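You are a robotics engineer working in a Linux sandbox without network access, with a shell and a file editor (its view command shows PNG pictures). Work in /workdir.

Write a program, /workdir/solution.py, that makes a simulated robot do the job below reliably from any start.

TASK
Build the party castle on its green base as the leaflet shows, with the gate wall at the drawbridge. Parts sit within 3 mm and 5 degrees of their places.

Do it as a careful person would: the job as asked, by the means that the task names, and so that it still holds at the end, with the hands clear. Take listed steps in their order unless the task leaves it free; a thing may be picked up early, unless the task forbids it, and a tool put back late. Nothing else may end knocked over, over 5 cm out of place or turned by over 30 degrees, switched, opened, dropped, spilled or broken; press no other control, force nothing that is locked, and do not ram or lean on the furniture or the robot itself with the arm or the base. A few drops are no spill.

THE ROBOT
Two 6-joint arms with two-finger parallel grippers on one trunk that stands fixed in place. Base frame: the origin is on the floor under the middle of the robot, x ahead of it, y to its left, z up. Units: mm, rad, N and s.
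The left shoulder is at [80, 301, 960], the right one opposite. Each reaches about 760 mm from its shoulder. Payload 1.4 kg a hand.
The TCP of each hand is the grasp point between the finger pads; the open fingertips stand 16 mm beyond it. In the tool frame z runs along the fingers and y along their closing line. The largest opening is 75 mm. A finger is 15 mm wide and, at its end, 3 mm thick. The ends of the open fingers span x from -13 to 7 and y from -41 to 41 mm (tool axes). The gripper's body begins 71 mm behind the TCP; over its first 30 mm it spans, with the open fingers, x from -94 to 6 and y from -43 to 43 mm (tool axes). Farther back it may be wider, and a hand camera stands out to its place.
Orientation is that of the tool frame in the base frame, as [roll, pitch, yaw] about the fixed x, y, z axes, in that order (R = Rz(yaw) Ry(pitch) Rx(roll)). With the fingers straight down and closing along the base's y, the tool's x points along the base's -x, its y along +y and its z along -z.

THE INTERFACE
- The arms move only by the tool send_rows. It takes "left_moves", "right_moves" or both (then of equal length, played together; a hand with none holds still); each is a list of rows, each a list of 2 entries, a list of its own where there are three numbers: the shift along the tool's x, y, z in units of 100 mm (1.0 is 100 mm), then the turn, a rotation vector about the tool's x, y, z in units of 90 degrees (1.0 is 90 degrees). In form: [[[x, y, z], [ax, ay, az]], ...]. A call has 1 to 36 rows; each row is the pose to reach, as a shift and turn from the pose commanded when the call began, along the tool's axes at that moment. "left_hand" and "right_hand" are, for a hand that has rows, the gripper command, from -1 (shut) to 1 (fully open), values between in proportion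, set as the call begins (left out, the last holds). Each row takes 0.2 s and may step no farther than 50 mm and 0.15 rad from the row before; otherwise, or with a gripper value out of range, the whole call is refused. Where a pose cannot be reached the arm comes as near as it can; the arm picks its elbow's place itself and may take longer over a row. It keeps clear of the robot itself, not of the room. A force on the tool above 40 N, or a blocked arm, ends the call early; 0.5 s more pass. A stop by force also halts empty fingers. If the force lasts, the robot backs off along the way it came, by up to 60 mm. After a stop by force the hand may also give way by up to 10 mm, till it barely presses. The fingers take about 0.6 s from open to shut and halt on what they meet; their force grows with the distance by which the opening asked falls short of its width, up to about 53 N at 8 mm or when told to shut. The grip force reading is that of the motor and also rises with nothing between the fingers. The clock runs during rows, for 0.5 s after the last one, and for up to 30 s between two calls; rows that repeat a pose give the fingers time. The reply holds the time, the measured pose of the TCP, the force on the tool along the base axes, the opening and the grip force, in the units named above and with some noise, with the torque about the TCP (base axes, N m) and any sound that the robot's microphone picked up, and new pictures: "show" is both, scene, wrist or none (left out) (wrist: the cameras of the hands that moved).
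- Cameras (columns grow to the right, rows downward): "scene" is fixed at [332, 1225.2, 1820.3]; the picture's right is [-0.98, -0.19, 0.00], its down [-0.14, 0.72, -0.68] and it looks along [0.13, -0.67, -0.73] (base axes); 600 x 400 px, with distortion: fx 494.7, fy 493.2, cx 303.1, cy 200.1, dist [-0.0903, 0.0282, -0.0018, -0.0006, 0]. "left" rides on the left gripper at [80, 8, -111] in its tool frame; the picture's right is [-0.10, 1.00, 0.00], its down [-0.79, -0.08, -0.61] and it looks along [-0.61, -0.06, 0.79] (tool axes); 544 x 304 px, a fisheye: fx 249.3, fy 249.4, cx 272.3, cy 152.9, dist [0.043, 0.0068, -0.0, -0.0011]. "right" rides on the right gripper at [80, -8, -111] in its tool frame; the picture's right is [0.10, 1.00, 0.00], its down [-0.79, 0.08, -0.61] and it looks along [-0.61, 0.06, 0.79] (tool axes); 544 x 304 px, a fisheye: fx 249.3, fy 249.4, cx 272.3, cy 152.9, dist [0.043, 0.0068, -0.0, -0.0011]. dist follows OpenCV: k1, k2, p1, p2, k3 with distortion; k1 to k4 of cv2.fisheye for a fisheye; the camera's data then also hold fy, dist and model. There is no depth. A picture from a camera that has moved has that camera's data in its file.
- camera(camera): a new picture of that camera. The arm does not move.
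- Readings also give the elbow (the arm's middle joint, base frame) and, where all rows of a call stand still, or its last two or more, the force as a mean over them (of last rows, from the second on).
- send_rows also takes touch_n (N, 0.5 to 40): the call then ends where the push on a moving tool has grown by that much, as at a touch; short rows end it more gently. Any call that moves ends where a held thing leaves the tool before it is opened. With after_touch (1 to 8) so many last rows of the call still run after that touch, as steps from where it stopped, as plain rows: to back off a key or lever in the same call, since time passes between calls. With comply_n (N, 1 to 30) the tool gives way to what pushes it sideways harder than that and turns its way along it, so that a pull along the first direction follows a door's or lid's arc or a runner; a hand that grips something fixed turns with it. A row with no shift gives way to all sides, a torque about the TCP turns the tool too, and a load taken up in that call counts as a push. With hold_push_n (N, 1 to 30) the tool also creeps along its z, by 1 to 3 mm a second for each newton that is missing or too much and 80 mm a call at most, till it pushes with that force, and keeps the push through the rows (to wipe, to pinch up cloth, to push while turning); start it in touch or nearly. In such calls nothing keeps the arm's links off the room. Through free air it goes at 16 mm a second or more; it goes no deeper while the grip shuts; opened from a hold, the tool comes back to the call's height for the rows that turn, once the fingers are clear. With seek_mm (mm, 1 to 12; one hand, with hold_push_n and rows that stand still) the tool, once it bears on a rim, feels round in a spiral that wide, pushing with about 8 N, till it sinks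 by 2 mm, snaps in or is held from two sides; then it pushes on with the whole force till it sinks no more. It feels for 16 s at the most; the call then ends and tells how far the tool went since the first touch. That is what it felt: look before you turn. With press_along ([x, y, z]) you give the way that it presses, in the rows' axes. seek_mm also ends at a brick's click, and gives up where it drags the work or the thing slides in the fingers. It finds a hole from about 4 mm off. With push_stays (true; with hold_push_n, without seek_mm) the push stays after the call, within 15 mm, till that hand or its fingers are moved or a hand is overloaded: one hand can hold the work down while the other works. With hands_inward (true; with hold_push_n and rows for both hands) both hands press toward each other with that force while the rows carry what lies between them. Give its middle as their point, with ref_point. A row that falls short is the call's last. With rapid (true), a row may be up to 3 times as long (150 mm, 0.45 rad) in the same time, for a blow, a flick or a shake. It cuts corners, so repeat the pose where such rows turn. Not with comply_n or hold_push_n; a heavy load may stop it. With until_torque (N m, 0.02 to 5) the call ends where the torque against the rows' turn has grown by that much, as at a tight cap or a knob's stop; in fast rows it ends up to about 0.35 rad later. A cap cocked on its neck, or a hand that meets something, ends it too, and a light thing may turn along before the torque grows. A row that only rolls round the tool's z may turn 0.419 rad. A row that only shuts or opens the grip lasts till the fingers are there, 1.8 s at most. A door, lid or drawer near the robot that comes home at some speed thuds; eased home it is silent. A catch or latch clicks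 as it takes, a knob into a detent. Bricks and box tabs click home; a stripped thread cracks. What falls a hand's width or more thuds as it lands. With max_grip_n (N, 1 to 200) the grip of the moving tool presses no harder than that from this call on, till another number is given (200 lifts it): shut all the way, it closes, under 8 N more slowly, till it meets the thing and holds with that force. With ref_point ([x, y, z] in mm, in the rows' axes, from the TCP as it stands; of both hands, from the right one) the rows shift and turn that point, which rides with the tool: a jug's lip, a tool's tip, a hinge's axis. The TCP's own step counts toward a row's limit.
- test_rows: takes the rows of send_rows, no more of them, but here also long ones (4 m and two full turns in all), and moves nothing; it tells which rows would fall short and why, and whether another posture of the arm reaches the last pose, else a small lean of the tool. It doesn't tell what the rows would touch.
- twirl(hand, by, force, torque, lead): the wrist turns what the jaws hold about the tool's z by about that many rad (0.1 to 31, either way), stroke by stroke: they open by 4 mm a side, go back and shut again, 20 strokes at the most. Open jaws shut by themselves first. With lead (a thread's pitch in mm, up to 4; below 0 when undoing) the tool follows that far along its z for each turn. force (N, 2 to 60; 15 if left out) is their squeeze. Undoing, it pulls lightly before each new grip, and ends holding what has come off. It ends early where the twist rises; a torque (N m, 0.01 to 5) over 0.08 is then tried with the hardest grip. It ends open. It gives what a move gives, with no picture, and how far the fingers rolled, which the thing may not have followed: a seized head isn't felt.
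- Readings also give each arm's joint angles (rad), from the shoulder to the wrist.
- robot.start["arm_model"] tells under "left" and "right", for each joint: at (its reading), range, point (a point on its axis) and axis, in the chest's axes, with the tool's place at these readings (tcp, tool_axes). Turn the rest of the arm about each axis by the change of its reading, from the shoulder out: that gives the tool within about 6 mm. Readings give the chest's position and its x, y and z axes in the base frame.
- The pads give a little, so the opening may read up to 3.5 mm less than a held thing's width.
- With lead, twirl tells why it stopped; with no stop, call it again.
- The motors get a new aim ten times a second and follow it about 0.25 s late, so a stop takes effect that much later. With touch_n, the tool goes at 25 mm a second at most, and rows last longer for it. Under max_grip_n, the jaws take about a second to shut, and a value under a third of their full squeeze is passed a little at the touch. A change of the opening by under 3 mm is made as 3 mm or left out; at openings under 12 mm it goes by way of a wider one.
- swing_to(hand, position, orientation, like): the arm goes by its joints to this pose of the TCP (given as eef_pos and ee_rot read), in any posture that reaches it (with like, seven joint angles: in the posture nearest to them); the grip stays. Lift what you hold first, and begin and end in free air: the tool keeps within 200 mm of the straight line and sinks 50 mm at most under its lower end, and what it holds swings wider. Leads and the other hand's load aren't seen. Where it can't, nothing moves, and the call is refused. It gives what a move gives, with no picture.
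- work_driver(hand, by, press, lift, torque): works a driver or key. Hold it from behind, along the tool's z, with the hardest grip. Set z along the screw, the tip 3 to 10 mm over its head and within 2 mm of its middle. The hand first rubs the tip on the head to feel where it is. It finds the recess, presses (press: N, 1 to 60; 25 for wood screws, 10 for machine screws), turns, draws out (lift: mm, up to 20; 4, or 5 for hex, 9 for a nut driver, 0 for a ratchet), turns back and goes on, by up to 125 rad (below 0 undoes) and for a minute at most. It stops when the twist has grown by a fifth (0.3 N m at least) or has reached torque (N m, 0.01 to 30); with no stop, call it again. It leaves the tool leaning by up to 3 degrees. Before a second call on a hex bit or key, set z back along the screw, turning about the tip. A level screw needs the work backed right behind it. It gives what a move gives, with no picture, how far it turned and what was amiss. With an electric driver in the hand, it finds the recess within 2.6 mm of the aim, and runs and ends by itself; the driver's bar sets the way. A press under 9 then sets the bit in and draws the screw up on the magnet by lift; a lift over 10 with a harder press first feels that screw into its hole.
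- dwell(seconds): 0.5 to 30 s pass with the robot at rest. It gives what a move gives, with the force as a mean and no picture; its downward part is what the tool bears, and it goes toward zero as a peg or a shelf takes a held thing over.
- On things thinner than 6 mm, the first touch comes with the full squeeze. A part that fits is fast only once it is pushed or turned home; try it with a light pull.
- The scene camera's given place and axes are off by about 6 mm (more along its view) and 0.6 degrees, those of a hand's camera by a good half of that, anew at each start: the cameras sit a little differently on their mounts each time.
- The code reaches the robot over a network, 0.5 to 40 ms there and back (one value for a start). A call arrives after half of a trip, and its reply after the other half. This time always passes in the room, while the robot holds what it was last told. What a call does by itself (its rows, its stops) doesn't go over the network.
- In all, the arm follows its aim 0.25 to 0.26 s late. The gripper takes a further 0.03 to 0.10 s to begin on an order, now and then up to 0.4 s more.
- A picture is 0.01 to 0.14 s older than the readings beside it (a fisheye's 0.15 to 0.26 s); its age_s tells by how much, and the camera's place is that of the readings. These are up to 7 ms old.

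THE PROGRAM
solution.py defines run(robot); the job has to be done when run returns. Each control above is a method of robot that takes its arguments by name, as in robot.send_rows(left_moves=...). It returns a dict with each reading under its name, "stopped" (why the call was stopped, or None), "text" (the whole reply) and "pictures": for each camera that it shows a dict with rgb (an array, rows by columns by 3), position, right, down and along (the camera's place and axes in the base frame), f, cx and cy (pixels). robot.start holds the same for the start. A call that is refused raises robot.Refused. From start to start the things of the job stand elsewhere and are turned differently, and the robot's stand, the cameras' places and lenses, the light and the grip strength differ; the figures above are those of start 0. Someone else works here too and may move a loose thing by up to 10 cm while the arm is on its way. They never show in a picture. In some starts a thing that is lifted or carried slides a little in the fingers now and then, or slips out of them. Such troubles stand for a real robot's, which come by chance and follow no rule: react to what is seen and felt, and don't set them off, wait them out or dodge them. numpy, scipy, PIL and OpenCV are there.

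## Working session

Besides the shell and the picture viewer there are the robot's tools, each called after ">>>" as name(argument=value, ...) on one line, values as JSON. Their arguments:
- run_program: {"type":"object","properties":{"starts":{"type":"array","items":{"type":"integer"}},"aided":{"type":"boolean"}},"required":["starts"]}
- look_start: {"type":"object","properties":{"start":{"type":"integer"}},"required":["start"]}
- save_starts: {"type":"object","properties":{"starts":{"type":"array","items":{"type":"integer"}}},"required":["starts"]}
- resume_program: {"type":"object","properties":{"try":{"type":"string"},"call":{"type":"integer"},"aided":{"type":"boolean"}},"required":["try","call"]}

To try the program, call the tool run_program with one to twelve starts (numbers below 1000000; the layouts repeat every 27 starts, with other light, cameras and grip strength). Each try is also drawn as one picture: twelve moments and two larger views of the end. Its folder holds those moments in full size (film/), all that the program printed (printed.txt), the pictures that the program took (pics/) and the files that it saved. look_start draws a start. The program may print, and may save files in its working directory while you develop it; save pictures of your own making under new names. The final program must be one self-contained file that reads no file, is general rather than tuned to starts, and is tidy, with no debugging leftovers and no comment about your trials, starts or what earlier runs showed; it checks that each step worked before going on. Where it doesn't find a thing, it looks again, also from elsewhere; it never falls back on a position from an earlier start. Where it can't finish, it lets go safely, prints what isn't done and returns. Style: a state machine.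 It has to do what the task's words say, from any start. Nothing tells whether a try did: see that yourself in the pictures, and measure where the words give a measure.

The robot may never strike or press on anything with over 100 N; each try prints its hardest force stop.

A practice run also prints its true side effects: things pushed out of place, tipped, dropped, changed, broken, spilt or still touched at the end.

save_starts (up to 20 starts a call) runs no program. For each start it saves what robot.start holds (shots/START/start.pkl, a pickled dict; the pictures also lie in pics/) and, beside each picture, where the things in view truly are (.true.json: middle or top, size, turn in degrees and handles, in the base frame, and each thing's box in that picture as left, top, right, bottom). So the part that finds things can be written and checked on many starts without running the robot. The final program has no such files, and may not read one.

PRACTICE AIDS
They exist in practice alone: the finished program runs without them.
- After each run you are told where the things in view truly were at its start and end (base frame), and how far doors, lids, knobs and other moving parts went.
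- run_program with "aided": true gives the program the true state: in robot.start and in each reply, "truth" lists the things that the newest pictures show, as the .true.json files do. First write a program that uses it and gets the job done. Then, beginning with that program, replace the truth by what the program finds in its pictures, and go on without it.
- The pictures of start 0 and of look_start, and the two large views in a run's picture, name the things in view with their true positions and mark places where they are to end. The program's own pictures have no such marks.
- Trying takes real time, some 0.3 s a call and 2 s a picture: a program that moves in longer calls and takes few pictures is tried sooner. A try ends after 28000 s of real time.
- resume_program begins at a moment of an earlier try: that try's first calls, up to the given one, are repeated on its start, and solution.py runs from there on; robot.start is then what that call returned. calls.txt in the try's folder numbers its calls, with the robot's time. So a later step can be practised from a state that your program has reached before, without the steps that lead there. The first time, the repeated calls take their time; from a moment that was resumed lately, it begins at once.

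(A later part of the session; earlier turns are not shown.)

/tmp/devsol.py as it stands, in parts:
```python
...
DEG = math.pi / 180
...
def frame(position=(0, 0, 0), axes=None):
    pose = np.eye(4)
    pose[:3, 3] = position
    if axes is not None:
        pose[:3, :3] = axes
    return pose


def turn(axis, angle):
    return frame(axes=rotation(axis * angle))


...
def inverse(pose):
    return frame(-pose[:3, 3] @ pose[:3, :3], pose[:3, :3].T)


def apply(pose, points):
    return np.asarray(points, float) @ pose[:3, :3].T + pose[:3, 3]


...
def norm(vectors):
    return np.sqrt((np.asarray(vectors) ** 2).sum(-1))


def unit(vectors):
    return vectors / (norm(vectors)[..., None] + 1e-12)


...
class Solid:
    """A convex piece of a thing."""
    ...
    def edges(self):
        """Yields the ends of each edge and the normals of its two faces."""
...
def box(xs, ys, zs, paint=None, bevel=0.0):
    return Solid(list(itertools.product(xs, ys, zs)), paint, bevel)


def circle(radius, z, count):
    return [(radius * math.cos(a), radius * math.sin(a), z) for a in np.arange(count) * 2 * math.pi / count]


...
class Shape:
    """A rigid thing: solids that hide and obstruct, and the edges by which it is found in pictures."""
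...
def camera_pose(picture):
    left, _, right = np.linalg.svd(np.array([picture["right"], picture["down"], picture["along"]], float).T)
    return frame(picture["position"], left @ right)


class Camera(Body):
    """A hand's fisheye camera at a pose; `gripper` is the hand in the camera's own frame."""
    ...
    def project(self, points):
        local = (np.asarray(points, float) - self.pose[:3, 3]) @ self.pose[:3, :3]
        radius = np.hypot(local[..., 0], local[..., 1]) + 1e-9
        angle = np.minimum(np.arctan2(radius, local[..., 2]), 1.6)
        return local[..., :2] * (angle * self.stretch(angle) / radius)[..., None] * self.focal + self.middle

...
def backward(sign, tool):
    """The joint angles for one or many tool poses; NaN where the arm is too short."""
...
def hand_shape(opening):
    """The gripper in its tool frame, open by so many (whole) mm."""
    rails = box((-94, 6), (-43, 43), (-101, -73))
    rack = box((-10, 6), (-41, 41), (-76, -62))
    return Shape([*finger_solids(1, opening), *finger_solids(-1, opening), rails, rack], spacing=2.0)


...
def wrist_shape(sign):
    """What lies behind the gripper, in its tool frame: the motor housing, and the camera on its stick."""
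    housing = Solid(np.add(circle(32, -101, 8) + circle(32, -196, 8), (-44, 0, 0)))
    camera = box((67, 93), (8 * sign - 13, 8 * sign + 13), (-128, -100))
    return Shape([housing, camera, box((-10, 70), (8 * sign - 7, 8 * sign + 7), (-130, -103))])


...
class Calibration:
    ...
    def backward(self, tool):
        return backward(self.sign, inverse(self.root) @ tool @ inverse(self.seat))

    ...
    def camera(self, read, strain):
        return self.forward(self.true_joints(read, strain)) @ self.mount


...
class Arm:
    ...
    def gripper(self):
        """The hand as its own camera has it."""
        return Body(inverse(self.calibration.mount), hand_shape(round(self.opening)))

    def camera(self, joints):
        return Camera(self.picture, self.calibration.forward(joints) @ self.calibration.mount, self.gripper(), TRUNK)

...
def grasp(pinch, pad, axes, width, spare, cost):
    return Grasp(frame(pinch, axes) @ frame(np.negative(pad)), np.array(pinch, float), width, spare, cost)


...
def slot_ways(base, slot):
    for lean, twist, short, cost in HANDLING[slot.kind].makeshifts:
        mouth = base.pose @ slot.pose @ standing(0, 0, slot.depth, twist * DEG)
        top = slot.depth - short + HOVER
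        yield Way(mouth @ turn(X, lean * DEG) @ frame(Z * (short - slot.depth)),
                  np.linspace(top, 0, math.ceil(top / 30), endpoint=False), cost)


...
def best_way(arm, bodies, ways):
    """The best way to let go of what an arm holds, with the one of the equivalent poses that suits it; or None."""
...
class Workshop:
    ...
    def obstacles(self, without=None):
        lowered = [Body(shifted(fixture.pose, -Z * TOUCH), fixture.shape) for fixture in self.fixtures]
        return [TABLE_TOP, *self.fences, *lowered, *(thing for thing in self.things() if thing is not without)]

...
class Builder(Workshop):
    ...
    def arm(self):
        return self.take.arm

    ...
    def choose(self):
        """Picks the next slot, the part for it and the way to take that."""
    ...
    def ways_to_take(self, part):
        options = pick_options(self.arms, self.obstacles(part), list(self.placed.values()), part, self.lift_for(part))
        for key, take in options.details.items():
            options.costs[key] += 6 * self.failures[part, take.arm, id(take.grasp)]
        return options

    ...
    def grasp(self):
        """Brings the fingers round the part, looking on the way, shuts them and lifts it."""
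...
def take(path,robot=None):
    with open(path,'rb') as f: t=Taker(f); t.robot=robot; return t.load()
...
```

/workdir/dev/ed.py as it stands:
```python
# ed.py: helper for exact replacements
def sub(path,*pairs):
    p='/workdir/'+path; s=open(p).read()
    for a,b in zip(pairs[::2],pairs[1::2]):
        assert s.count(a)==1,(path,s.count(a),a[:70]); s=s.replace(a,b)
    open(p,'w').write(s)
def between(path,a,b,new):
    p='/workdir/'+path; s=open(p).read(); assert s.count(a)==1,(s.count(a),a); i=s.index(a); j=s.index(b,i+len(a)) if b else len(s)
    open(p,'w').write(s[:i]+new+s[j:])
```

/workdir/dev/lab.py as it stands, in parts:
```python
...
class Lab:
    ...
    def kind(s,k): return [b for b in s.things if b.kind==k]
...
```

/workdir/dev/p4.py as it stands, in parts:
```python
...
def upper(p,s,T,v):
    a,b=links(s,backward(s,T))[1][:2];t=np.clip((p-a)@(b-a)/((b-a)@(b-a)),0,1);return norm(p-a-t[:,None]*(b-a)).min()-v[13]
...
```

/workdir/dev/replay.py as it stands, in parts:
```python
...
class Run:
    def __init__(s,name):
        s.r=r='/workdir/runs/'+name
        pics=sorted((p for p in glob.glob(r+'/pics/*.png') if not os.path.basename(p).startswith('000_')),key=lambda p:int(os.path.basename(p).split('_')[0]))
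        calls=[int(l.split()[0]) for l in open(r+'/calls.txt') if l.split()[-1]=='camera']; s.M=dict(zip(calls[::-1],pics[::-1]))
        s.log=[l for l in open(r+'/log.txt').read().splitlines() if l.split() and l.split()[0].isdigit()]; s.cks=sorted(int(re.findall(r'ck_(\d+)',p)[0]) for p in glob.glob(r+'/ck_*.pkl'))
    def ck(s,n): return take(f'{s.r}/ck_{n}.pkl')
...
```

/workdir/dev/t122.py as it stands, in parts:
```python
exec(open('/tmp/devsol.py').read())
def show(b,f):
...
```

View /workdir/viz/end.png

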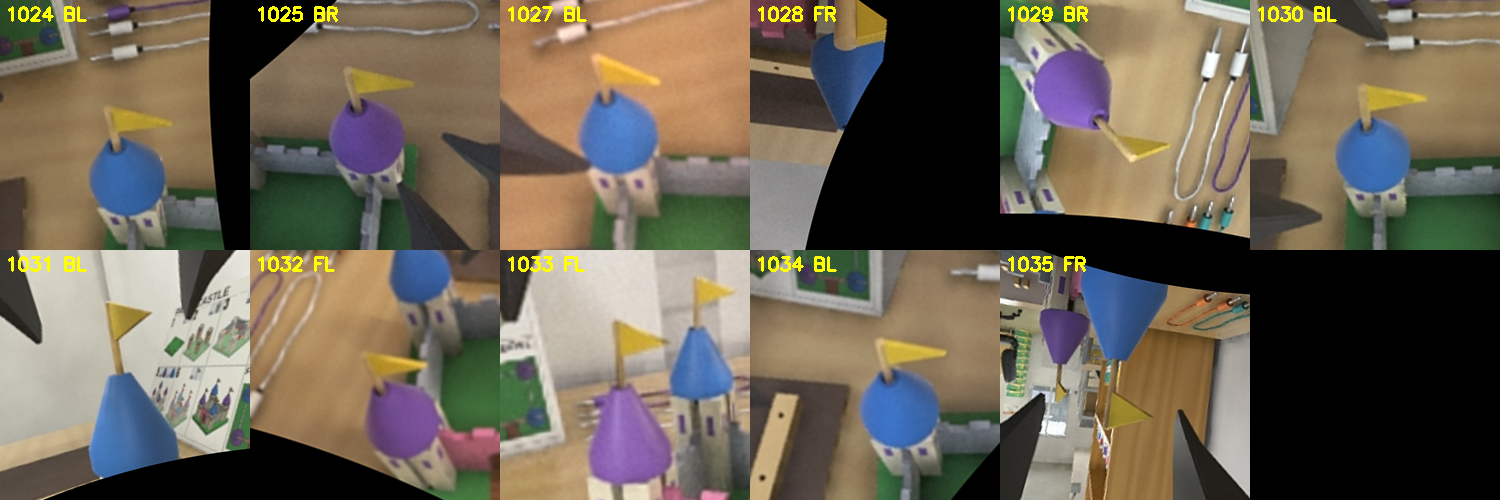

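```bash
cd /workdir; sed -n 852,885p runs/080_start1027/calls.txt; ls runs/080_start1027/pics | grep "^8[5-9].*png"; grep -n "def hand_shape" -B3 -A48 src/d_arm.py; python3 - <<'E'
import cv2,numpy as np,glob
P=[p for n in range(855,890) for p in glob.glob(f'/workdir/runs/080_start1027/pics/{n}_*.png')][:9]
ims=[cv2.putText(cv2.imread(p),p.split('/')[-1],(5,20),0,.6,(0,255,255),2) for p in P]
while len(ims)%3: ims.append(0*ims[0])
cv2.imwrite('/workdir/viz/a.png',np.vstack([np.hstack(ims[i:i+3]) for i in range(0,len(ims),3)]))
E
```

```text
852 1314.6 s send_rows
853 1315.7 s send_rows
854 1316.8 s send_rows
855 1318.0 s send_rows
856 1319.1 s send_rows
857 1320.3 s send_rows
858 1325.2 s send_rows
859 1326.9 s send_rows
860 1328.0 s send_rows
861 1331.7 s send_rows
862 1333.6 s send_rows
863 1337.8 s send_rows
864 1337.8 s camera
865 1337.8 s camera
866 1337.8 s camera
867 1341.5 s send_rows
868 1341.5 s camera
869 1341.5 s camera
870 1346.2 s send_rows
871 1346.3 s camera
872 1346.3 s camera
873 1350.9 s send_rows
874 1351.0 s camera
875 1351.0 s camera
876 1355.8 s send_rows
877 1355.8 s camera
878 1355.8 s camera
879 1360.5 s send_rows
880 1360.5 s camera
881 1360.5 s camera
882 1365.2 s send_rows
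883 1365.3 s camera
884 1365.3 s camera
885 1370.0 s send_rows
851_left.png
852_right.png
856_right.png
859_right.png
861_right.png
863_right.png
877_left.png
878_right.png
879_left.png
881_right.png
882_left.png
884_right.png
885_left.png
887_right.png
888_left.png
890_right.png
891_left.png
894_right.png
895_left.png
899_left.png
98-
99-
100-@functools.lru_cache(maxsize=None)
101:def hand_shape(opening):
102-    """The gripper in its tool frame, open by so many (whole) mm."""
103-    rails = box((-94, 6), (-43, 43), (-101, -73))
104-    rack = box((-10, 6), (-41, 41), (-76, -62))
105-    return Shape([*finger_solids(1, opening), *finger_solids(-1, opening), rails, rack], spacing=2.0)
106-
107-
108-@functools.lru_cache(maxsize=None)
109-def wrist_shape(sign):
110-    """What lies behind the gripper, in its tool frame: the motor housing, and the camera on its stick."""
111-    housing = Solid(np.add(circle(32, -101, 8) + circle(32, -196, 8), (-44, 0, 0)))
112-    camera = box((67, 93), (8 * sign - 13, 8 * sign + 13), (-128, -100))
113-    return Shape([housing, camera, box((-10, 70), (8 * sign - 7, 8 * sign + 7), (-130, -103))])
114-
115-
116-@functools.lru_cache(maxsize=None)
117-def limb_shape(length, radius):
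118-    return Shape([turned([(radius / 2, -radius), (radius, -radius / 3), (radius, length + radius / 3),
119-                          (radius / 2, length + radius)], 8)])
120-
121-
122-def limb(start, end, radius):
123-    """A body round the line between two joints."""
124-    way = unit(end - start)
125-    return Body(frame(start, rotation(unit(cross(Z, way) + 1e-9 * X) * math.acos(way[2]))), limb_shape(round(norm(end - start)), radius))
```

View /workdir/viz/a.png

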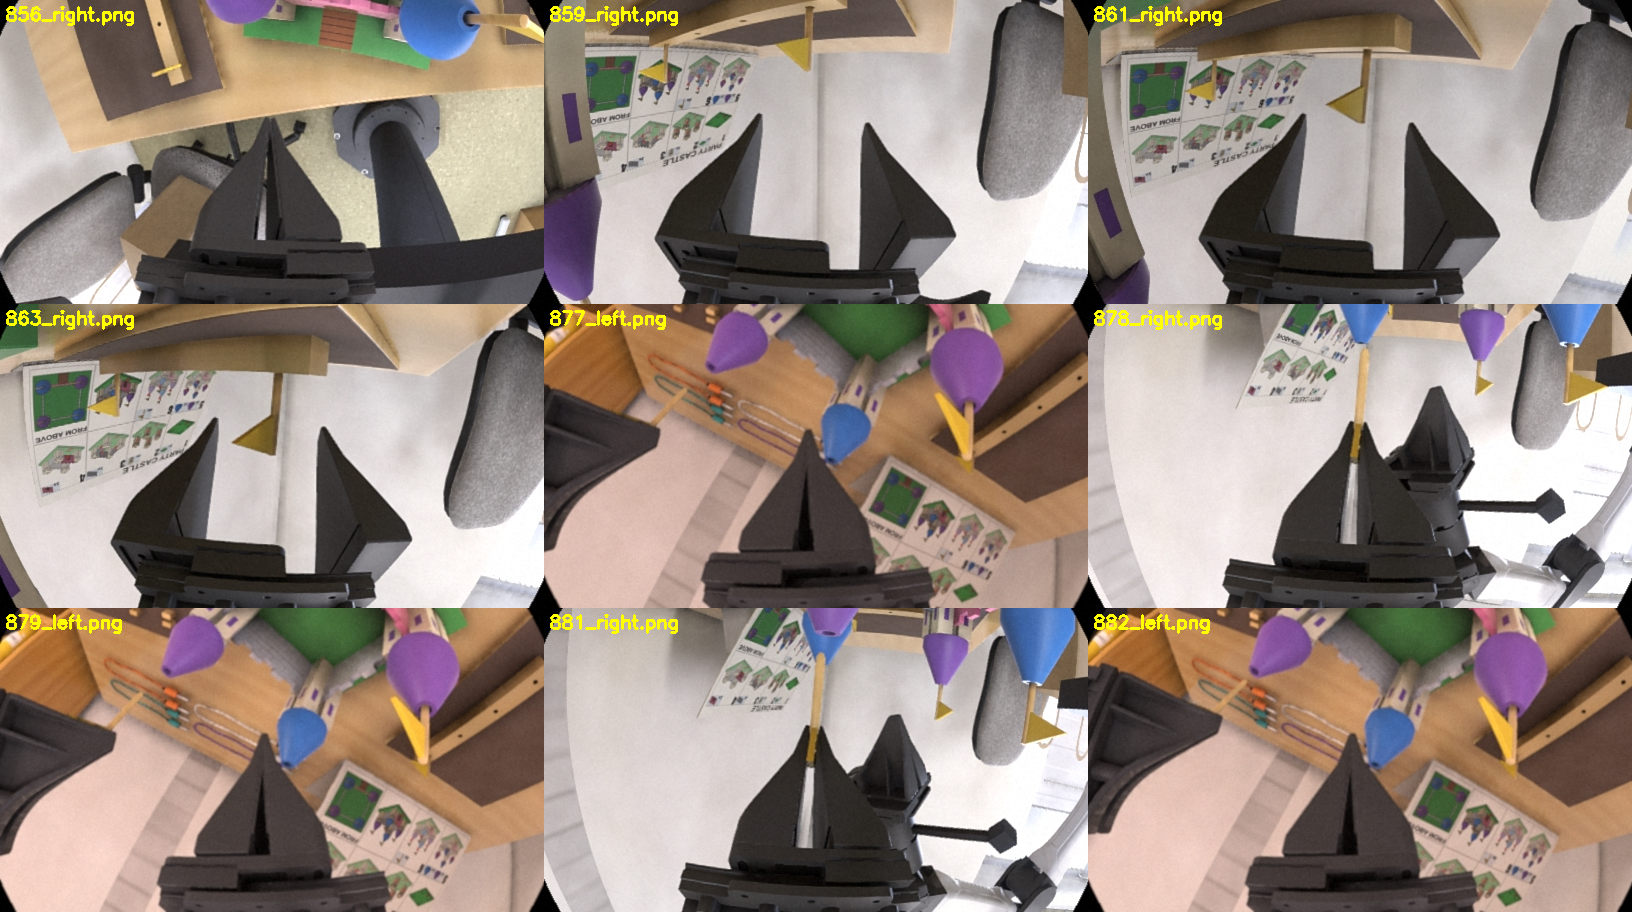

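```bash
cd /workdir; grep -n "class View" -A60 src/c_vision.py | head -100; grep -n "given_mount" -B2 -A6 src/g_driver.py | head -60; grep -n "def bodies" -A14 src/g_driver.py
```

```text
106:class View(Camera):
107-    """A hand camera's picture, with its colour cast taken out."""
108-
109-    def __init__(self, picture, pose, gripper, screens, cast):
110-        super().__init__(picture, pose, gripper, screens)
111-        self.image = cv2.GaussianBlur((picture["rgb"] / cast).astype(np.float32), (0, 0), 0.6)
112-
113-    @functools.cached_property
114-    def open_pixels(self):
115-        """The pixels that the camera's own hand leaves free."""
116-        mask = np.zeros(self.image.shape[:2], np.uint8)
117-        for solid in self.gripper.shape.solids:
118-            outline = self.project(apply(self.pose @ self.gripper.pose, solid.skin(15)[0]))
119-            cv2.fillConvexPoly(mask, cv2.convexHull(np.round(outline).astype(np.int32)), 1)
120-        return cv2.dilate(mask, np.ones((7, 7))) == 0
121-
122-    def shows(self, points):
123-        pixels = self.project(points)
124-        columns, rows = np.moveaxis(np.clip(np.round(pixels), 0, self.size - 1).astype(int), -1, 0)
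125-        return self.contains(pixels) & self.open_pixels[rows, columns]
126-
127-    def colours(self, pixels):
128-        pixels = np.asarray(pixels, np.float32)
129-        return cv2.remap(self.image, pixels[..., 0], pixels[..., 1], cv2.INTER_CUBIC, borderMode=cv2.BORDER_REPLICATE)
130-
131-
132-class Sighting:
133-    """The edges of one body in one picture: where they should be, and where they are found."""
134-
135-    def __init__(self, view, body, others=()):
136-        self.view, self.body = view, body
137-        eye = apply(inverse(body.pose), view.pose[:3, 3])
138-        edges = body.shape.visible_edges(eye)
139-        seen = view.unhidden(apply(body.pose, edges[0]), [other for other in others if other is not body])
140-        self.points, self.directions, self.outward, self.paints = (values[seen] for values in edges)
141-        self.found = np.zeros(len(self.points), bool)
142-        self.normals = np.zeros((len(self.points), 3))
143-
144-    def search(self, reach):
145-        """Looks across each edge, up to `reach` pixels to either side, for the step in colour that belongs to it."""
146-        if not len(self.points):
147-            return
148-        view, pose = self.view, self.body.pose
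149-        pixels, ahead, outside = view.project(apply(pose, [self.points, self.points + 0.1 * self.directions,
150-                                                           self.points + 0.1 * self.outward]))
151-        tangent = unit(ahead - pixels)
152-        across = tangent[:, ::-1] * [1, -1]
153-        across *= np.sign(((outside - pixels) * across).sum(1))[:, None]
154-        steps = np.arange(-reach - 2.5, reach + 2.6, 0.5)
155-        lines = pixels[:, None] + steps[:, None] * across[:, None]
156-        colours = (view.colours(lines + 0.6 * tangent[:, None]) + view.colours(lines - 0.6 * tangent[:, None])) / 2
157-        slope = norm(colours[:, 2:] - colours[:, :-2])[:, 3:-3]
158-        inner, outer, steps = colours[:, :-8], colours[:, 8:], steps[4:-4]
159-        inside, beyond = self.paints[:, :1], self.paints[:, 1:]
160-        fitting = np.where(beyond == OUTLINE, 1 - 0.7 * likeness(outer, PAINT_TABLE[inside]),
161-                           np.where(beyond == DARKER, ramp(inner[..., 1] / (outer[..., 1] + 1), 1.1, 0.12),
162-                                    0.3 + 0.7 * likeness(outer, PAINT_TABLE[beyond])))
163-        merit = likeness(inner, PAINT_TABLE[inside]) * fitting * np.minimum(slope / 12, 1)
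164-        peaks = (slope[:, 1:-1] >= slope[:, 2:]) & (slope[:, 1:-1] > slope[:, :-2]) & (merit[:, 1:-1] > 0.2)
165-        merit = merit[:, 1:-1] * peaks * np.exp(-(steps[1:-1] / (reach + 1)) ** 2)
166-        rows, best = np.arange(len(merit)), merit.argmax(1) + 1
25-        self.picture = robot.start["pictures"][side]
26-        self.casts = [colour_cast(self.picture)]
27:        self.given_mount = inverse(forward(self.sign, self.read)) @ camera_pose(self.picture)
28:        self.calibration = Calibration(self.sign, self.given_mount)
29-        self.parked = backward(self.sign, frame((250, 390 * self.sign, 1020), tool_axes(0.4 * self.sign, 0.1)))
30-        self.other = None  # the other arm
31-        self.load = None  # the part in the fingers
32-        self.hold = self.first_hold = None  # its pose in the tool frame, now and when it was taken
33-        self.release = None  # the opening at which to let it go
34-
53:    def bodies(self, joints=None, opening=None):
54-        """The arm as it stands, or as it would in another posture, for what it obstructs and hides."""
55-        joints = self.joints if joints is None else joints
56-        tool = self.calibration.forward(joints)
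57-        places = apply(self.calibration.root, links(self.sign, joints)[1])
58-        return [Body(tool, hand_shape(round(self.opening if opening is None else opening))), Body(tool, wrist_shape(self.sign)),
59-                *(limb(start, end, radius) for start, end, radius in zip(places, places[1:], LIMB_RADII))]
60-
61-    def synchronise(self):
62-        """Makes the pose that the robot is commanded to known, by commanding the one it stands at."""
63-        tool = forward(self.sign, self.read)
64-        with contextlib.suppress(self.robot.Refused):
65-            reply = self.robot.swing_to(hand=self.side, position=tool[:3, 3].tolist(),
66-                                        orientation=Rotation.from_matrix(tool[:3, :3]).as_euler("xyz").tolist())
67-            self.aim, self.adrift = self.read, bool(reply["stopped"])
```

```bash
cd /workdir; cat dev/ov.py; sed -n 60,104p src/c_vision.py; grep -n "def look" -A14 src/g_driver.py
```

```text
# ov.py RUN call [call...] [-c crop] : overlays of the fits made on the pictures of these calls
import sys,pickle,glob,cv2,numpy as np
a=sys.argv[1:]; crop=0; cols=2; sc=1.5
for k in('-c','-n','-s'):
    if k in a:
        i=a.index(k); v=float(a[i+1]); del a[i:i+2]
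        if k=='-c': crop=int(v)
        elif k=='-n': cols=int(v)
        else: sc=v
r=glob.glob('/workdir/runs/'+a[0])[0]; F=pickle.load(open(r+'/fits.pkl','rb')); ims=[]
import os
pics=sorted((p for p in glob.glob(r+'/pics/*.png') if not os.path.basename(p).startswith('000_')),key=lambda p:int(os.path.basename(p).split('_')[0]))
calls=[int(l.split()[0]) for l in open(r+'/calls.txt') if l.split()[-1]=='camera']; M=dict(zip(calls[::-1],pics[::-1]))
for n in map(int,a[1:]):
    p=[M[n]] if n in M else []
    if not p: print('no picture',n); continue
    im=cv2.resize(cv2.imread(p[0]),None,fx=sc,fy=sc,interpolation=cv2.INTER_CUBIC); f=[x for x in F if x[1]==n]; c=np.array(im.shape[1::-1])/2
    if f:
        P=f[-1][3]; c=(np.median(P[:,:2],0)+.5)*sc
        for u,v,e in P:
            x,y=int(round((u+.5)*sc-.5)),int(round((v+.5)*sc-.5)); im[max(y,0):max(y+1+(sc>2),0),max(x,0):max(x+1+(sc>2),0)]=(0,0,255) if np.isnan(e) else (0,255,255) if abs(e)>1 else (255,255,0)
    if crop: im=cv2.getRectSubPix(im,(crop,crop),(int(c[0]),int(c[1])))
    im=im[::-1,::-1].copy(); cv2.putText(im,f'{n} {f[-1][0] if f else ""}',(3,14),0,.5,(0,255,255),1); ims.append(im)
while len(ims)%cols: ims.append(0*ims[0])
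cv2.imwrite('/workdir/viz/a.png',np.vstack([np.hstack(ims[i:i+cols]) for i in range(0,len(ims),cols)]))

    def stretch(self, angle):
        square = angle * angle
        return 1 + square * (self.lens[0] + square * (self.lens[1] + square * (self.lens[2] + square * self.lens[3])))

    def project(self, points):
        local = (np.asarray(points, float) - self.pose[:3, 3]) @ self.pose[:3, :3]
        radius = np.hypot(local[..., 0], local[..., 1]) + 1e-9
        angle = np.minimum(np.arctan2(radius, local[..., 2]), 1.6)
        return local[..., :2] * (angle * self.stretch(angle) / radius)[..., None] * self.focal + self.middle

    def local_rays(self, pixels):
        flat = (np.asarray(pixels, float) - self.middle) / self.focal
        radius = angle = norm(flat) + 1e-12
        for _ in range(5):
            angle = radius / self.stretch(angle)
        return np.concatenate([flat * (np.sin(angle) / radius)[..., None], np.cos(angle)[..., None]], -1)

    def rays(self, pixels):
        return self.local_rays(pixels) @ self.pose[:3, :3].T

    def on_level(self, pixels, height):
        rays = self.rays(pixels)
        return self.pose[:3, 3] + rays * ((height - self.pose[2, 3]) / np.minimum(rays[..., 2], -1e-3))[..., None]

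    def contains(self, pixels, border=3):
        inside = ((pixels > border) & (pixels < self.size - 1 - border)).all(-1)
        return inside & (norm(pixels - self.middle) < 1.08 * self.focal[0])

    def unhidden(self, points, others, grow=2.0):
        """Which points are in the picture with none of the other bodies in front."""
        seen = self.contains(self.project(points))
        eye = self.pose[:3, 3]
        short = points - unit(points - eye) * 2 * grow
        for body in itertools.chain([Body(self.pose @ self.gripper.pose, self.gripper.shape)], self.screens, others):
            if seen.any():
                seen[seen] = ~body.hides(eye, short[seen], grow)
        return seen


def colour_cast(picture):
    """How strongly red, green and blue show on the gripper's grey."""
    grey = np.asarray(picture["rgb"])[-22:-4, 215:330].mean((0, 1)) + 4
    return grey / grey.mean()

182:    def look(self):
183-        self.picture = self.robot.camera(camera=self.side)["pictures"][self.side]
184-        if self.picture["along"][2] < -0.3:  # in a level view the table's glow tints the gripper
185-            self.casts.append(colour_cast(self.picture))
186-        view = View(self.picture, self.calibration.camera(self.read, self.strain), self.gripper(), TRUNK + self.other.bodies(),
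187-                    np.median(self.casts, 0))
188-        view.arm, view.read, view.strain = self, self.read, self.strain
189-        return view
190-
191-
192-def finest_step(slopes, miss, play):
193-    """Which of the light joints to shake, and by how much, so that the least is left of a miss when the shoulder has dipped.
194-    Each joint that is shaken adds its scatter. None if they can't make up for the miss."""
195-    plans = []
196-    for swing, pitch, roll, twist in list(itertools.product((False, True), repeat=4))[1:]:
```

```bash
cd /workdir; grep -n "def camera" -A8 src/e_calibration.py src/g_driver.py; grep -n "def joints" -A5 src/g_driver.py; cat > dev/t123.py <<'E'
exec(open('/tmp/devsol.py').read())
import json
tiles=[]
for run in sys.argv[1:]:
    r='/workdir/runs/'+run; b=take(sorted(glob.glob(r+'/ck_*.pkl'))[0])
    P=sorted((p for p in glob.glob(r+'/pics/*.png') if 'scene' not in p),key=lambda p:int(os.path.basename(p).split('_')[0]))
    def cam(p):
        j=json.load(open(p[:-3]+'json')); arm=b.arms[0] if 'left' in os.path.basename(p) else b.arms[1]
        pose=camera_pose(j); q=backward(arm.sign,pose@inverse(arm.given_mount)); 
        return arm,j,arm.calibration.camera(q,np.zeros(6))
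    C=[]
    for p,q in zip(P,P[1:]):
        if ('left' in p[-10:])==('left' in q[-10:]) or int(os.path.basename(q).split('_')[0])-int(os.path.basename(p).split('_')[0])>1: continue
        for u,v in((p,q),(q,p)):
            a,j,c=cam(u); o,_,d=cam(v)
            if np.isnan(c).any() or np.isnan(d).any(): continue
            l=apply(inverse(c),d[:3,3]); 
            if l[2]>0 and abs(l[0]/l[2])<1 and -0.5<l[1]/l[2]<0.25: C.append((norm(l),u,a,j,c,o,d))
    C.sort(key=lambda e:e[0]); last=[]
    for dist,u,a,j,c,o,d in C:
        if any(norm(c[:3,3]-x)<30 for x in last): continue
        last.append(c[:3,3])
        if len(last)>4: break
        j['rgb']=cv2.imread(u); v=Camera(j,c,a.gripper(),[]); S=4
        im=cv2.resize(j['rgb'],None,fx=S,fy=S,interpolation=cv2.INTER_CUBIC); im=(255*(im/255.)**0.6).astype(np.uint8)
        tool=d@inverse(o.calibration.mount)
        for s in wrist_shape(o.sign).solids+hand_shape(40).solids[8:]:
            for A,B,_,_ in s.edges():
                uv=(v.project(apply(tool,np.linspace(A,B,12)))+.5)*S-.5
                for x,y in uv: cv2.circle(im,(int(x),int(y)),1,(0,255,255),-1)
        m=(v.project(apply(tool,(45,0,-115)))+.5)*S
        t=cv2.getRectSubPix(im,(460,460),(float(m[0]),float(m[1]))); cv2.putText(t,f'{dist:.0f} {np.round(unit(apply(inverse(tool),c[:3,3])-(80,0,-111)),2)}',(3,14),0,.5,(0,0,255),1); tiles.append(t)
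while len(tiles)%4: tiles.append(0*tiles[0])
cv2.imwrite('/workdir/viz/a.png',np.vstack([np.hstack(tiles[i:i+4]) for i in range(0,len(tiles),4)]))
E
python3 dev/t123.py 078_start1012 078_start1013
```

```text
src/e_calibration.py:46:    def camera(self, read, strain):
src/e_calibration.py-47-        return self.forward(self.true_joints(read, strain)) @ self.mount
src/e_calibration.py-48-
src/e_calibration.py-49-
src/e_calibration.py-50-Fix = collections.namedtuple("Fix", "calibration read strain from_base root_weight")
src/e_calibration.py-51-
src/e_calibration.py-52-
src/e_calibration.py-53-def base_fix(calibration, view, base, covariance):
src/e_calibration.py-54-    """What a picture tells of the camera's place over the base."""
--
src/g_driver.py:179:    def camera(self, joints):
src/g_driver.py-180-        return Camera(self.picture, self.calibration.forward(joints) @ self.calibration.mount, self.gripper(), TRUNK)
src/g_driver.py-181-
src/g_driver.py-182-    def look(self):
src/g_driver.py-183-        self.picture = self.robot.camera(camera=self.side)["pictures"][self.side]
src/g_driver.py-184-        if self.picture["along"][2] < -0.3:  # in a level view the table's glow tints the gripper
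src/g_driver.py-185-            self.casts.append(colour_cast(self.picture))
src/g_driver.py-186-        view = View(self.picture, self.calibration.camera(self.read, self.strain), self.gripper(), TRUNK + self.other.bodies(),
src/g_driver.py-187-                    np.median(self.casts, 0))
46:    def joints(self):
47-        return self.calibration.true_joints(self.read, self.strain)
48-
49-    @property
50-    def tool(self):
51-        return self.calibration.forward(self.joints)
```

View /workdir/viz/a.png

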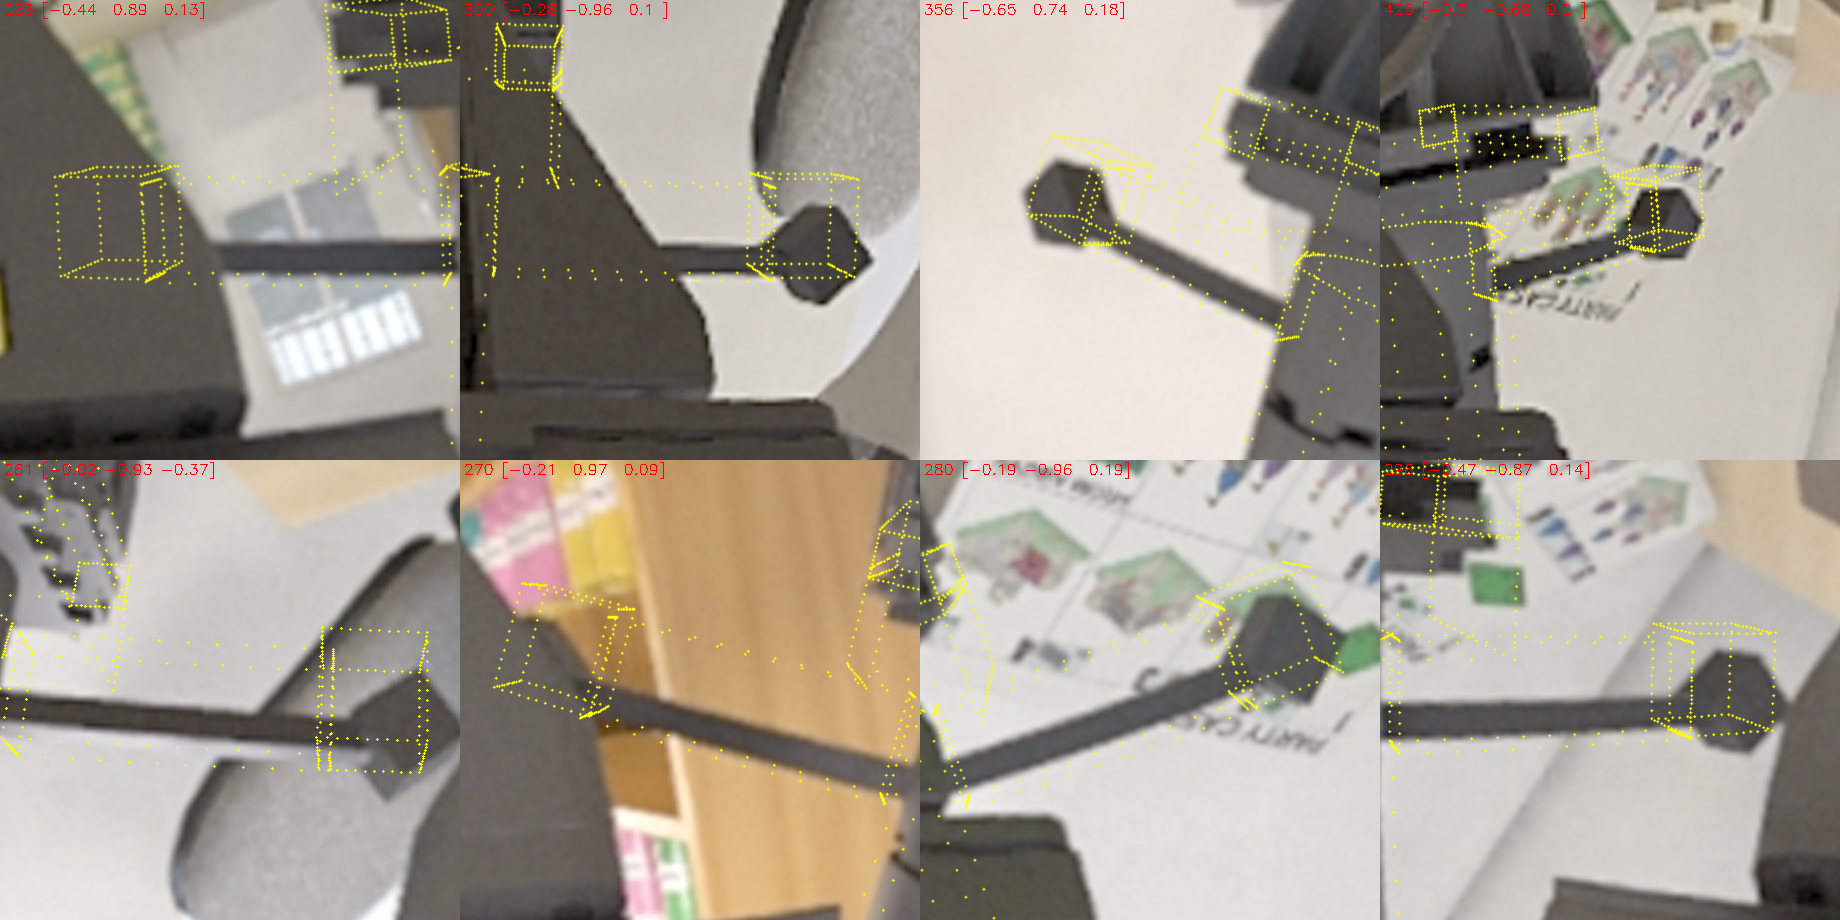

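```bash
cd /workdir; ls flagset cks cks4 | head -90 | tr '\n' ' '; ls -d runs/*/ | wc -l; ls runs/*/ck_*.pkl | cut -d/ -f2 | uniq | tr '\n' ' '; grep -l "flagset" dev/*.py
```

```text
cks: 0.pkl 1.pkl 10.pkl 11.pkl 12.pkl 13.pkl 14.pkl 15.pkl 16.pkl 17.pkl 18.pkl 19.pkl 2.pkl 20.pkl 21.pkl 22.pkl 23.pkl 24.pkl 25.pkl 26.pkl 3.pkl 4.pkl 5.pkl 6.pkl 7.pkl 8.pkl 9.pkl  cks4: 0.pkl 1.pkl 10.pkl 11.pkl 12.pkl 13.pkl 14.pkl 15.pkl 16.pkl 17.pkl 18.pkl 19.pkl 20.pkl 21.pkl 22.pkl 23.pkl 24.pkl 25.pkl 26.pkl 3.pkl 4.pkl 5.pkl 6.pkl 7.pkl 8.pkl 9.pkl  flagset: 031_start81_788_place_frontright.pkl 031_start81_830_place_frontleft.pkl 031_start81_887_place_backright.pkl 031_start81_892_watch_backright.pkl 031_start81_894_watch_backright.pkl 031_start81_961_inspect_backright.pkl 031_start81_961_inspect_frontleft.pkl 031_start81_961_inspect_frontright.pkl 031_start89_1005_inspect_backleft.pkl 031_start89_1005_inspect_frontleft.pkl 031_start89_1005_inspect_frontright.pkl 031_start89_1010_watch_backleft.pkl 031_start89_1012_watch_backleft.pkl 031_start89_1016_watch_backleft.pkl 031_start89_1020_watch_backleft.pkl 031_start89_1027_watch_backleft.pkl 031_start89_1029_watch_backleft.pkl 031_start89_1033_watch_backleft.pkl 031_start89_1037_watch_backleft.pkl 031_start89_1041_watch_backleft.pkl 031_start89_881_place_frontleft.pkl 031_start89_926_place_frontright.pkl 031_start89_940_inspect_frontleft.pkl 031_start89_940_inspect_frontright.pkl 031_start89_991_place_backleft.pkl 034_start141_745_place_frontright.pkl 034_start141_750_watch_frontright.pkl 034_start141_752_watch_frontright.pkl 034_start141_756_watch_frontright.pkl 034_start141_760_watch_frontright.pkl 034_start141_817_place_backleft.pkl 034_start141_903_place_backright.pkl 270
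023_start13 023_start16 023_start23 024_start23 025_start23 026_start13 026_start16 026_start2 026_start23 026_start24 026_start3 029_start29 029_start30 029_start31 029_start32 029_start34 029_start39 030_start31 031_start101 031_start81 031_start87 031_start89 031_start95 031_start98 033_start123 033_start126 033_start129 033_start133 033_start134 034_start141 034_start149 034_start150 034_start152 034_start153 034_start155 034_start156 034_start160 034_start161 035_start141 036_start156 037_start163 037_start188 038_start171 038_start172 038_start173 038_start175 038_start178 038_start181 038_start184 038_start185 038_start186 038_start187 039_start152 039_start156 039_start160 039_start173 039_start181 039_start189 039_start192 039_start193 039_start194 039_start196 039_start197 039_start201 040_start156 043_start152 044_start152 053_start206 053_start207 053_start210 053_start211 053_start214 053_start217 053_start218 053_start220 053_start221 053_start222 053_start223 053_start227 054_start243 054_start244 054_start245 054_start246 054_start249 054_start251 054_start252 054_start257 054_start258 054_start260 054_start263 054_start269 055_start249 055_start260 056_start257 056_start260 057_start243 057_start244 057_start245 057_start246 057_start251 057_start252 057_start253 057_start258 057_start263 057_start269 058_start274 058_start275 058_start277 058_start281 058_start282 058_start283 058_start286 058_start288 058_start289 058_start291 058_start292 058_start293 059_start294 059_start295 059_start297 059_start298 059_start299 059_start300 059_start303 059_start305 059_start306 059_start307 059_start311 059_start312 060_start306 061_start295 061_start313 062_start314 062_start315 062_start316 062_start317 062_start318 062_start319 062_start320 062_start321 062_start322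 062_start323 062_start324 062_start325 063_start322 064_start326 064_start327 064_start328 064_start329 064_start330 064_start331 064_start332 064_start333 064_start334 064_start335 064_start336 064_start337 065_start338 065_start339 065_start340 065_start341 065_start342 065_start343 065_start344 065_start345 065_start346 065_start347 065_start348 065_start349 066_start370 066_start372 068_start1000 068_start1008 068_start1009 072_start1000 072_start1008 072_start1009 072_start349 073_start1008 074_start1008 075_start1008 076_start1008 077_start1008 078_start1012 078_start1013 078_start1014 078_start1015 078_start1016 078_start1017 078_start1018 078_start1019 078_start1020 078_start1021 078_start1022 078_start1023 079_start1016 dev/flagset.py
dev/t57.py
dev/t58.py
dev/t59.py
```

```bash
cd /workdir; grep -l "cks4\|cks/" dev/*.py | xargs ls -lt | head -5; f=$(grep -l "cks4\|cks/" dev/*.py | xargs ls -t | head -1); cat $f; grep -n " -> .*flag" runs/072_start1000/log.txt | cut -c1-200
```

```text
-rw-r--r-- 1 agent agent 1235 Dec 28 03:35 dev/t79.py
-rw-r--r-- 1 agent agent  593 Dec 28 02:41 dev/t78.py
-rw-r--r-- 1 agent agent 1441 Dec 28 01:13 dev/t44.py
-rw-r--r-- 1 agent agent  345 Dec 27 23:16 dev/t51.py
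-rw-r--r-- 1 agent agent 1438 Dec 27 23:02 dev/t46.py
exec(open('/workdir/dev/env.py').read())
if len(sys.argv)>2: exec(sys.argv[2])
for s in eval(sys.argv[1]):
    if not os.path.exists(f'cks4/{s}.pkl'): continue
    b=take(f'cks4/{s}.pkl'); out=[]; t=time.time()
    for a in b.arms: a.read=a.aim=a.parked.copy()
    b.fence_in(); b.unchecked=[]
    for step in range(12):
        if len(b.placed)>=8: break
        b.take=None; r=b.choose()
        if r!=b.approach: out.append('STUCK'); break
        k=b.take; T=k.pose@k.tool; p=b.part
        pk=b.ways_to_take(p); key=[q for q,v in pk.details.items() if v.grasp is k.grasp and v.arm is k.arm][0]
        tag=f"{p.kind[0].upper()}{k.arm.side[0]}{pk.costs[key]:.0f}"
        if b.rest is None:
            a=k.arm; a.load=p; a.hold=inverse(k.grasp.tool); a.release=24; w=best_way(a,b.obstacles(),slot_ways(b.base,b.slot)); a.load=None; tag+=f"+{w.cost:.0f}"
        if b.rest is not None or k.skew: tag+=f"({p.centre[0]:.0f} h{k.grasp.pinch[2]:.0f} t{math.acos(-k.grasp.tool[2,2])/DEG:.0f} s{k.skew/DEG:.0f})"
        if b.rest is None: p.pose=b.base.pose@b.slot.pose; p.stance=b.slot.pose; b.placed[b.slot]=p
        else: p.pose=b.rest; tag+='>'
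        out.append(tag)
    print(s,' '.join(out),'%.0fs'%(time.time()-t),flush=True)
460: 715   1081   -> front right flag [492 313 770] left pinch [ 2.  0. 50.] tilt 27 in part 30 skew 0 open 29.0 rest None cpu 2
493: 760   1146   -> front left flag [554 313 769] left pinch [ 2.  0. 50.] tilt 18 in part 15 skew 0 open 29.0 rest None cpu 1
502: 775   1178   -> front left flag [556 318 771] left pinch [ 2.  0. 50.] tilt 18 in part 15 skew 0 open 29.0 rest None cpu 1
531: 812   1226   -> back right flag [430 313 769] right pinch [ 2.  0. 50.] tilt 70 in part 68 skew 40 open 65.0 rest None cpu 1
604: 901   1363   -> back left flag [616 314 769] left pinch [ 2.  0. 50.] tilt 42 in part 45 skew 24 open 53.0 rest None cpu 0
```

```bash
cd /workdir; cp /tmp/devsol.py /tmp/devsol_old.py; cat src/[a-z]_*.py dev/keep.py dev/m_run.py > /tmp/devsol_old.py; cat > /tmp/e1.py <<'E'
exec(open('dev/ed.py').read())
sub('src/d_arm.py','''    camera = box((67, 93), (8 * sign - 13, 8 * sign + 13), (-128, -100))
    return Shape([housing, camera, box((-10, 70), (8 * sign - 7, 8 * sign + 7), (-130, -103))])''','''    camera = Solid(apply(frame((87, 8 * sign, -120)) @ turn(Y, -38 * DEG), box((-13, 13), (-13, 13), (-13, 13)).corners))
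    return Shape([housing, camera, box((-10, 75), (8 * sign - 7, 8 * sign + 7), (-130, -112))])''')
E
python3 /tmp/e1.py; cat src/[a-z]_*.py dev/keep.py dev/m_run.py > /tmp/devsol.py; python3 dev/t123.py 078_start1012 078_start1013
cat > dev/t124.py <<'E'
import sys
exec(open(sys.argv[1]).read())
R={}
for r in sorted(glob.glob('/workdir/runs/0[5-7]*_start*')):
    ck=sorted(glob.glob(r+'/ck_*.pkl'),key=lambda p:int(p.split('_')[-1][:-4]))
    if ck and int(ck[0].split('_')[-1][:-4])<160: R[int(r.split('start')[1])%27]=ck[0]
for s in eval(sys.argv[2]):
    if s not in R: print(s,'none'); continue
    b=take(R[s]); out=[]; t=time.time()
    for a in b.arms: a.read=a.aim=a.parked.copy()
    b.unchecked=[]; b.searching=False
    for step in range(26):
        if len(b.placed)>=16: break
        b.take=None; b.doubtful=False
        import io,contextlib
        with contextlib.redirect_stdout(io.StringIO()): r=b.choose()
        if r!=b.approach: out.append('STUCK'); break
        k=b.take; p=b.part
        pk=b.ways_to_take(p); key=[q for q,v in pk.details.items() if v.grasp is k.grasp and v.arm is k.arm]
        tag=f"{p.kind[0].upper()}{k.arm.side[0]}{pk.costs[key[0]] if key else -1:.0f}"
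        if b.rest is None:
            a=k.arm; a.load=p; a.hold=inverse(k.grasp.tool); a.release=min(k.opening,k.grasp.width+18); w=best_way(a,b.obstacles(),slot_ways(b.base,b.slot)); a.load=None; tag+=f"+{w.cost:.0f}"*(w.cost>0) if w else '+?'
        if b.rest is None: p.pose=b.base.pose@b.slot.pose; p.stance=b.slot.pose; b.placed[b.slot]=p
        else: p.pose=b.rest; tag+='>'
        out.append(tag)
    print(s,' '.join(out),'%.0fs'%(time.time()-t),flush=True)
E
export OMP_NUM_THREADS=1; (timeout 560 python3 dev/t124.py /tmp/devsol_old.py "range(27)" > /tmp/old.txt 2>&1 &) ; timeout 560 python3 dev/t124.py /tmp/devsol.py "range(27)" > /tmp/new.txt 2>&1; sleep 5; paste -d'\n' /tmp/old.txt /tmp/new.txt
```

```text
Traceback (most recent call last):
Traceback (most recent call last):
  File "/workdir/dev/t124.py", line 5, in <module>
  File "/workdir/dev/t124.py", line 5, in <module>
    ck=sorted(glob.glob(r+'/ck_*.pkl'),key=lambda p:int(p.split('_')[-1][:-4]))
  File "/workdir/dev/t124.py", line 5, in <lambda>
  File "/workdir/dev/t124.py", line 5, in <lambda>
    ck=sorted(glob.glob(r+'/ck_*.pkl'),key=lambda p:int(p.split('_')[-1][:-4]))
ValueError: invalid literal for int() with base 10: '894x'
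ValueError: invalid literal for int() with base 10: '894x'
```

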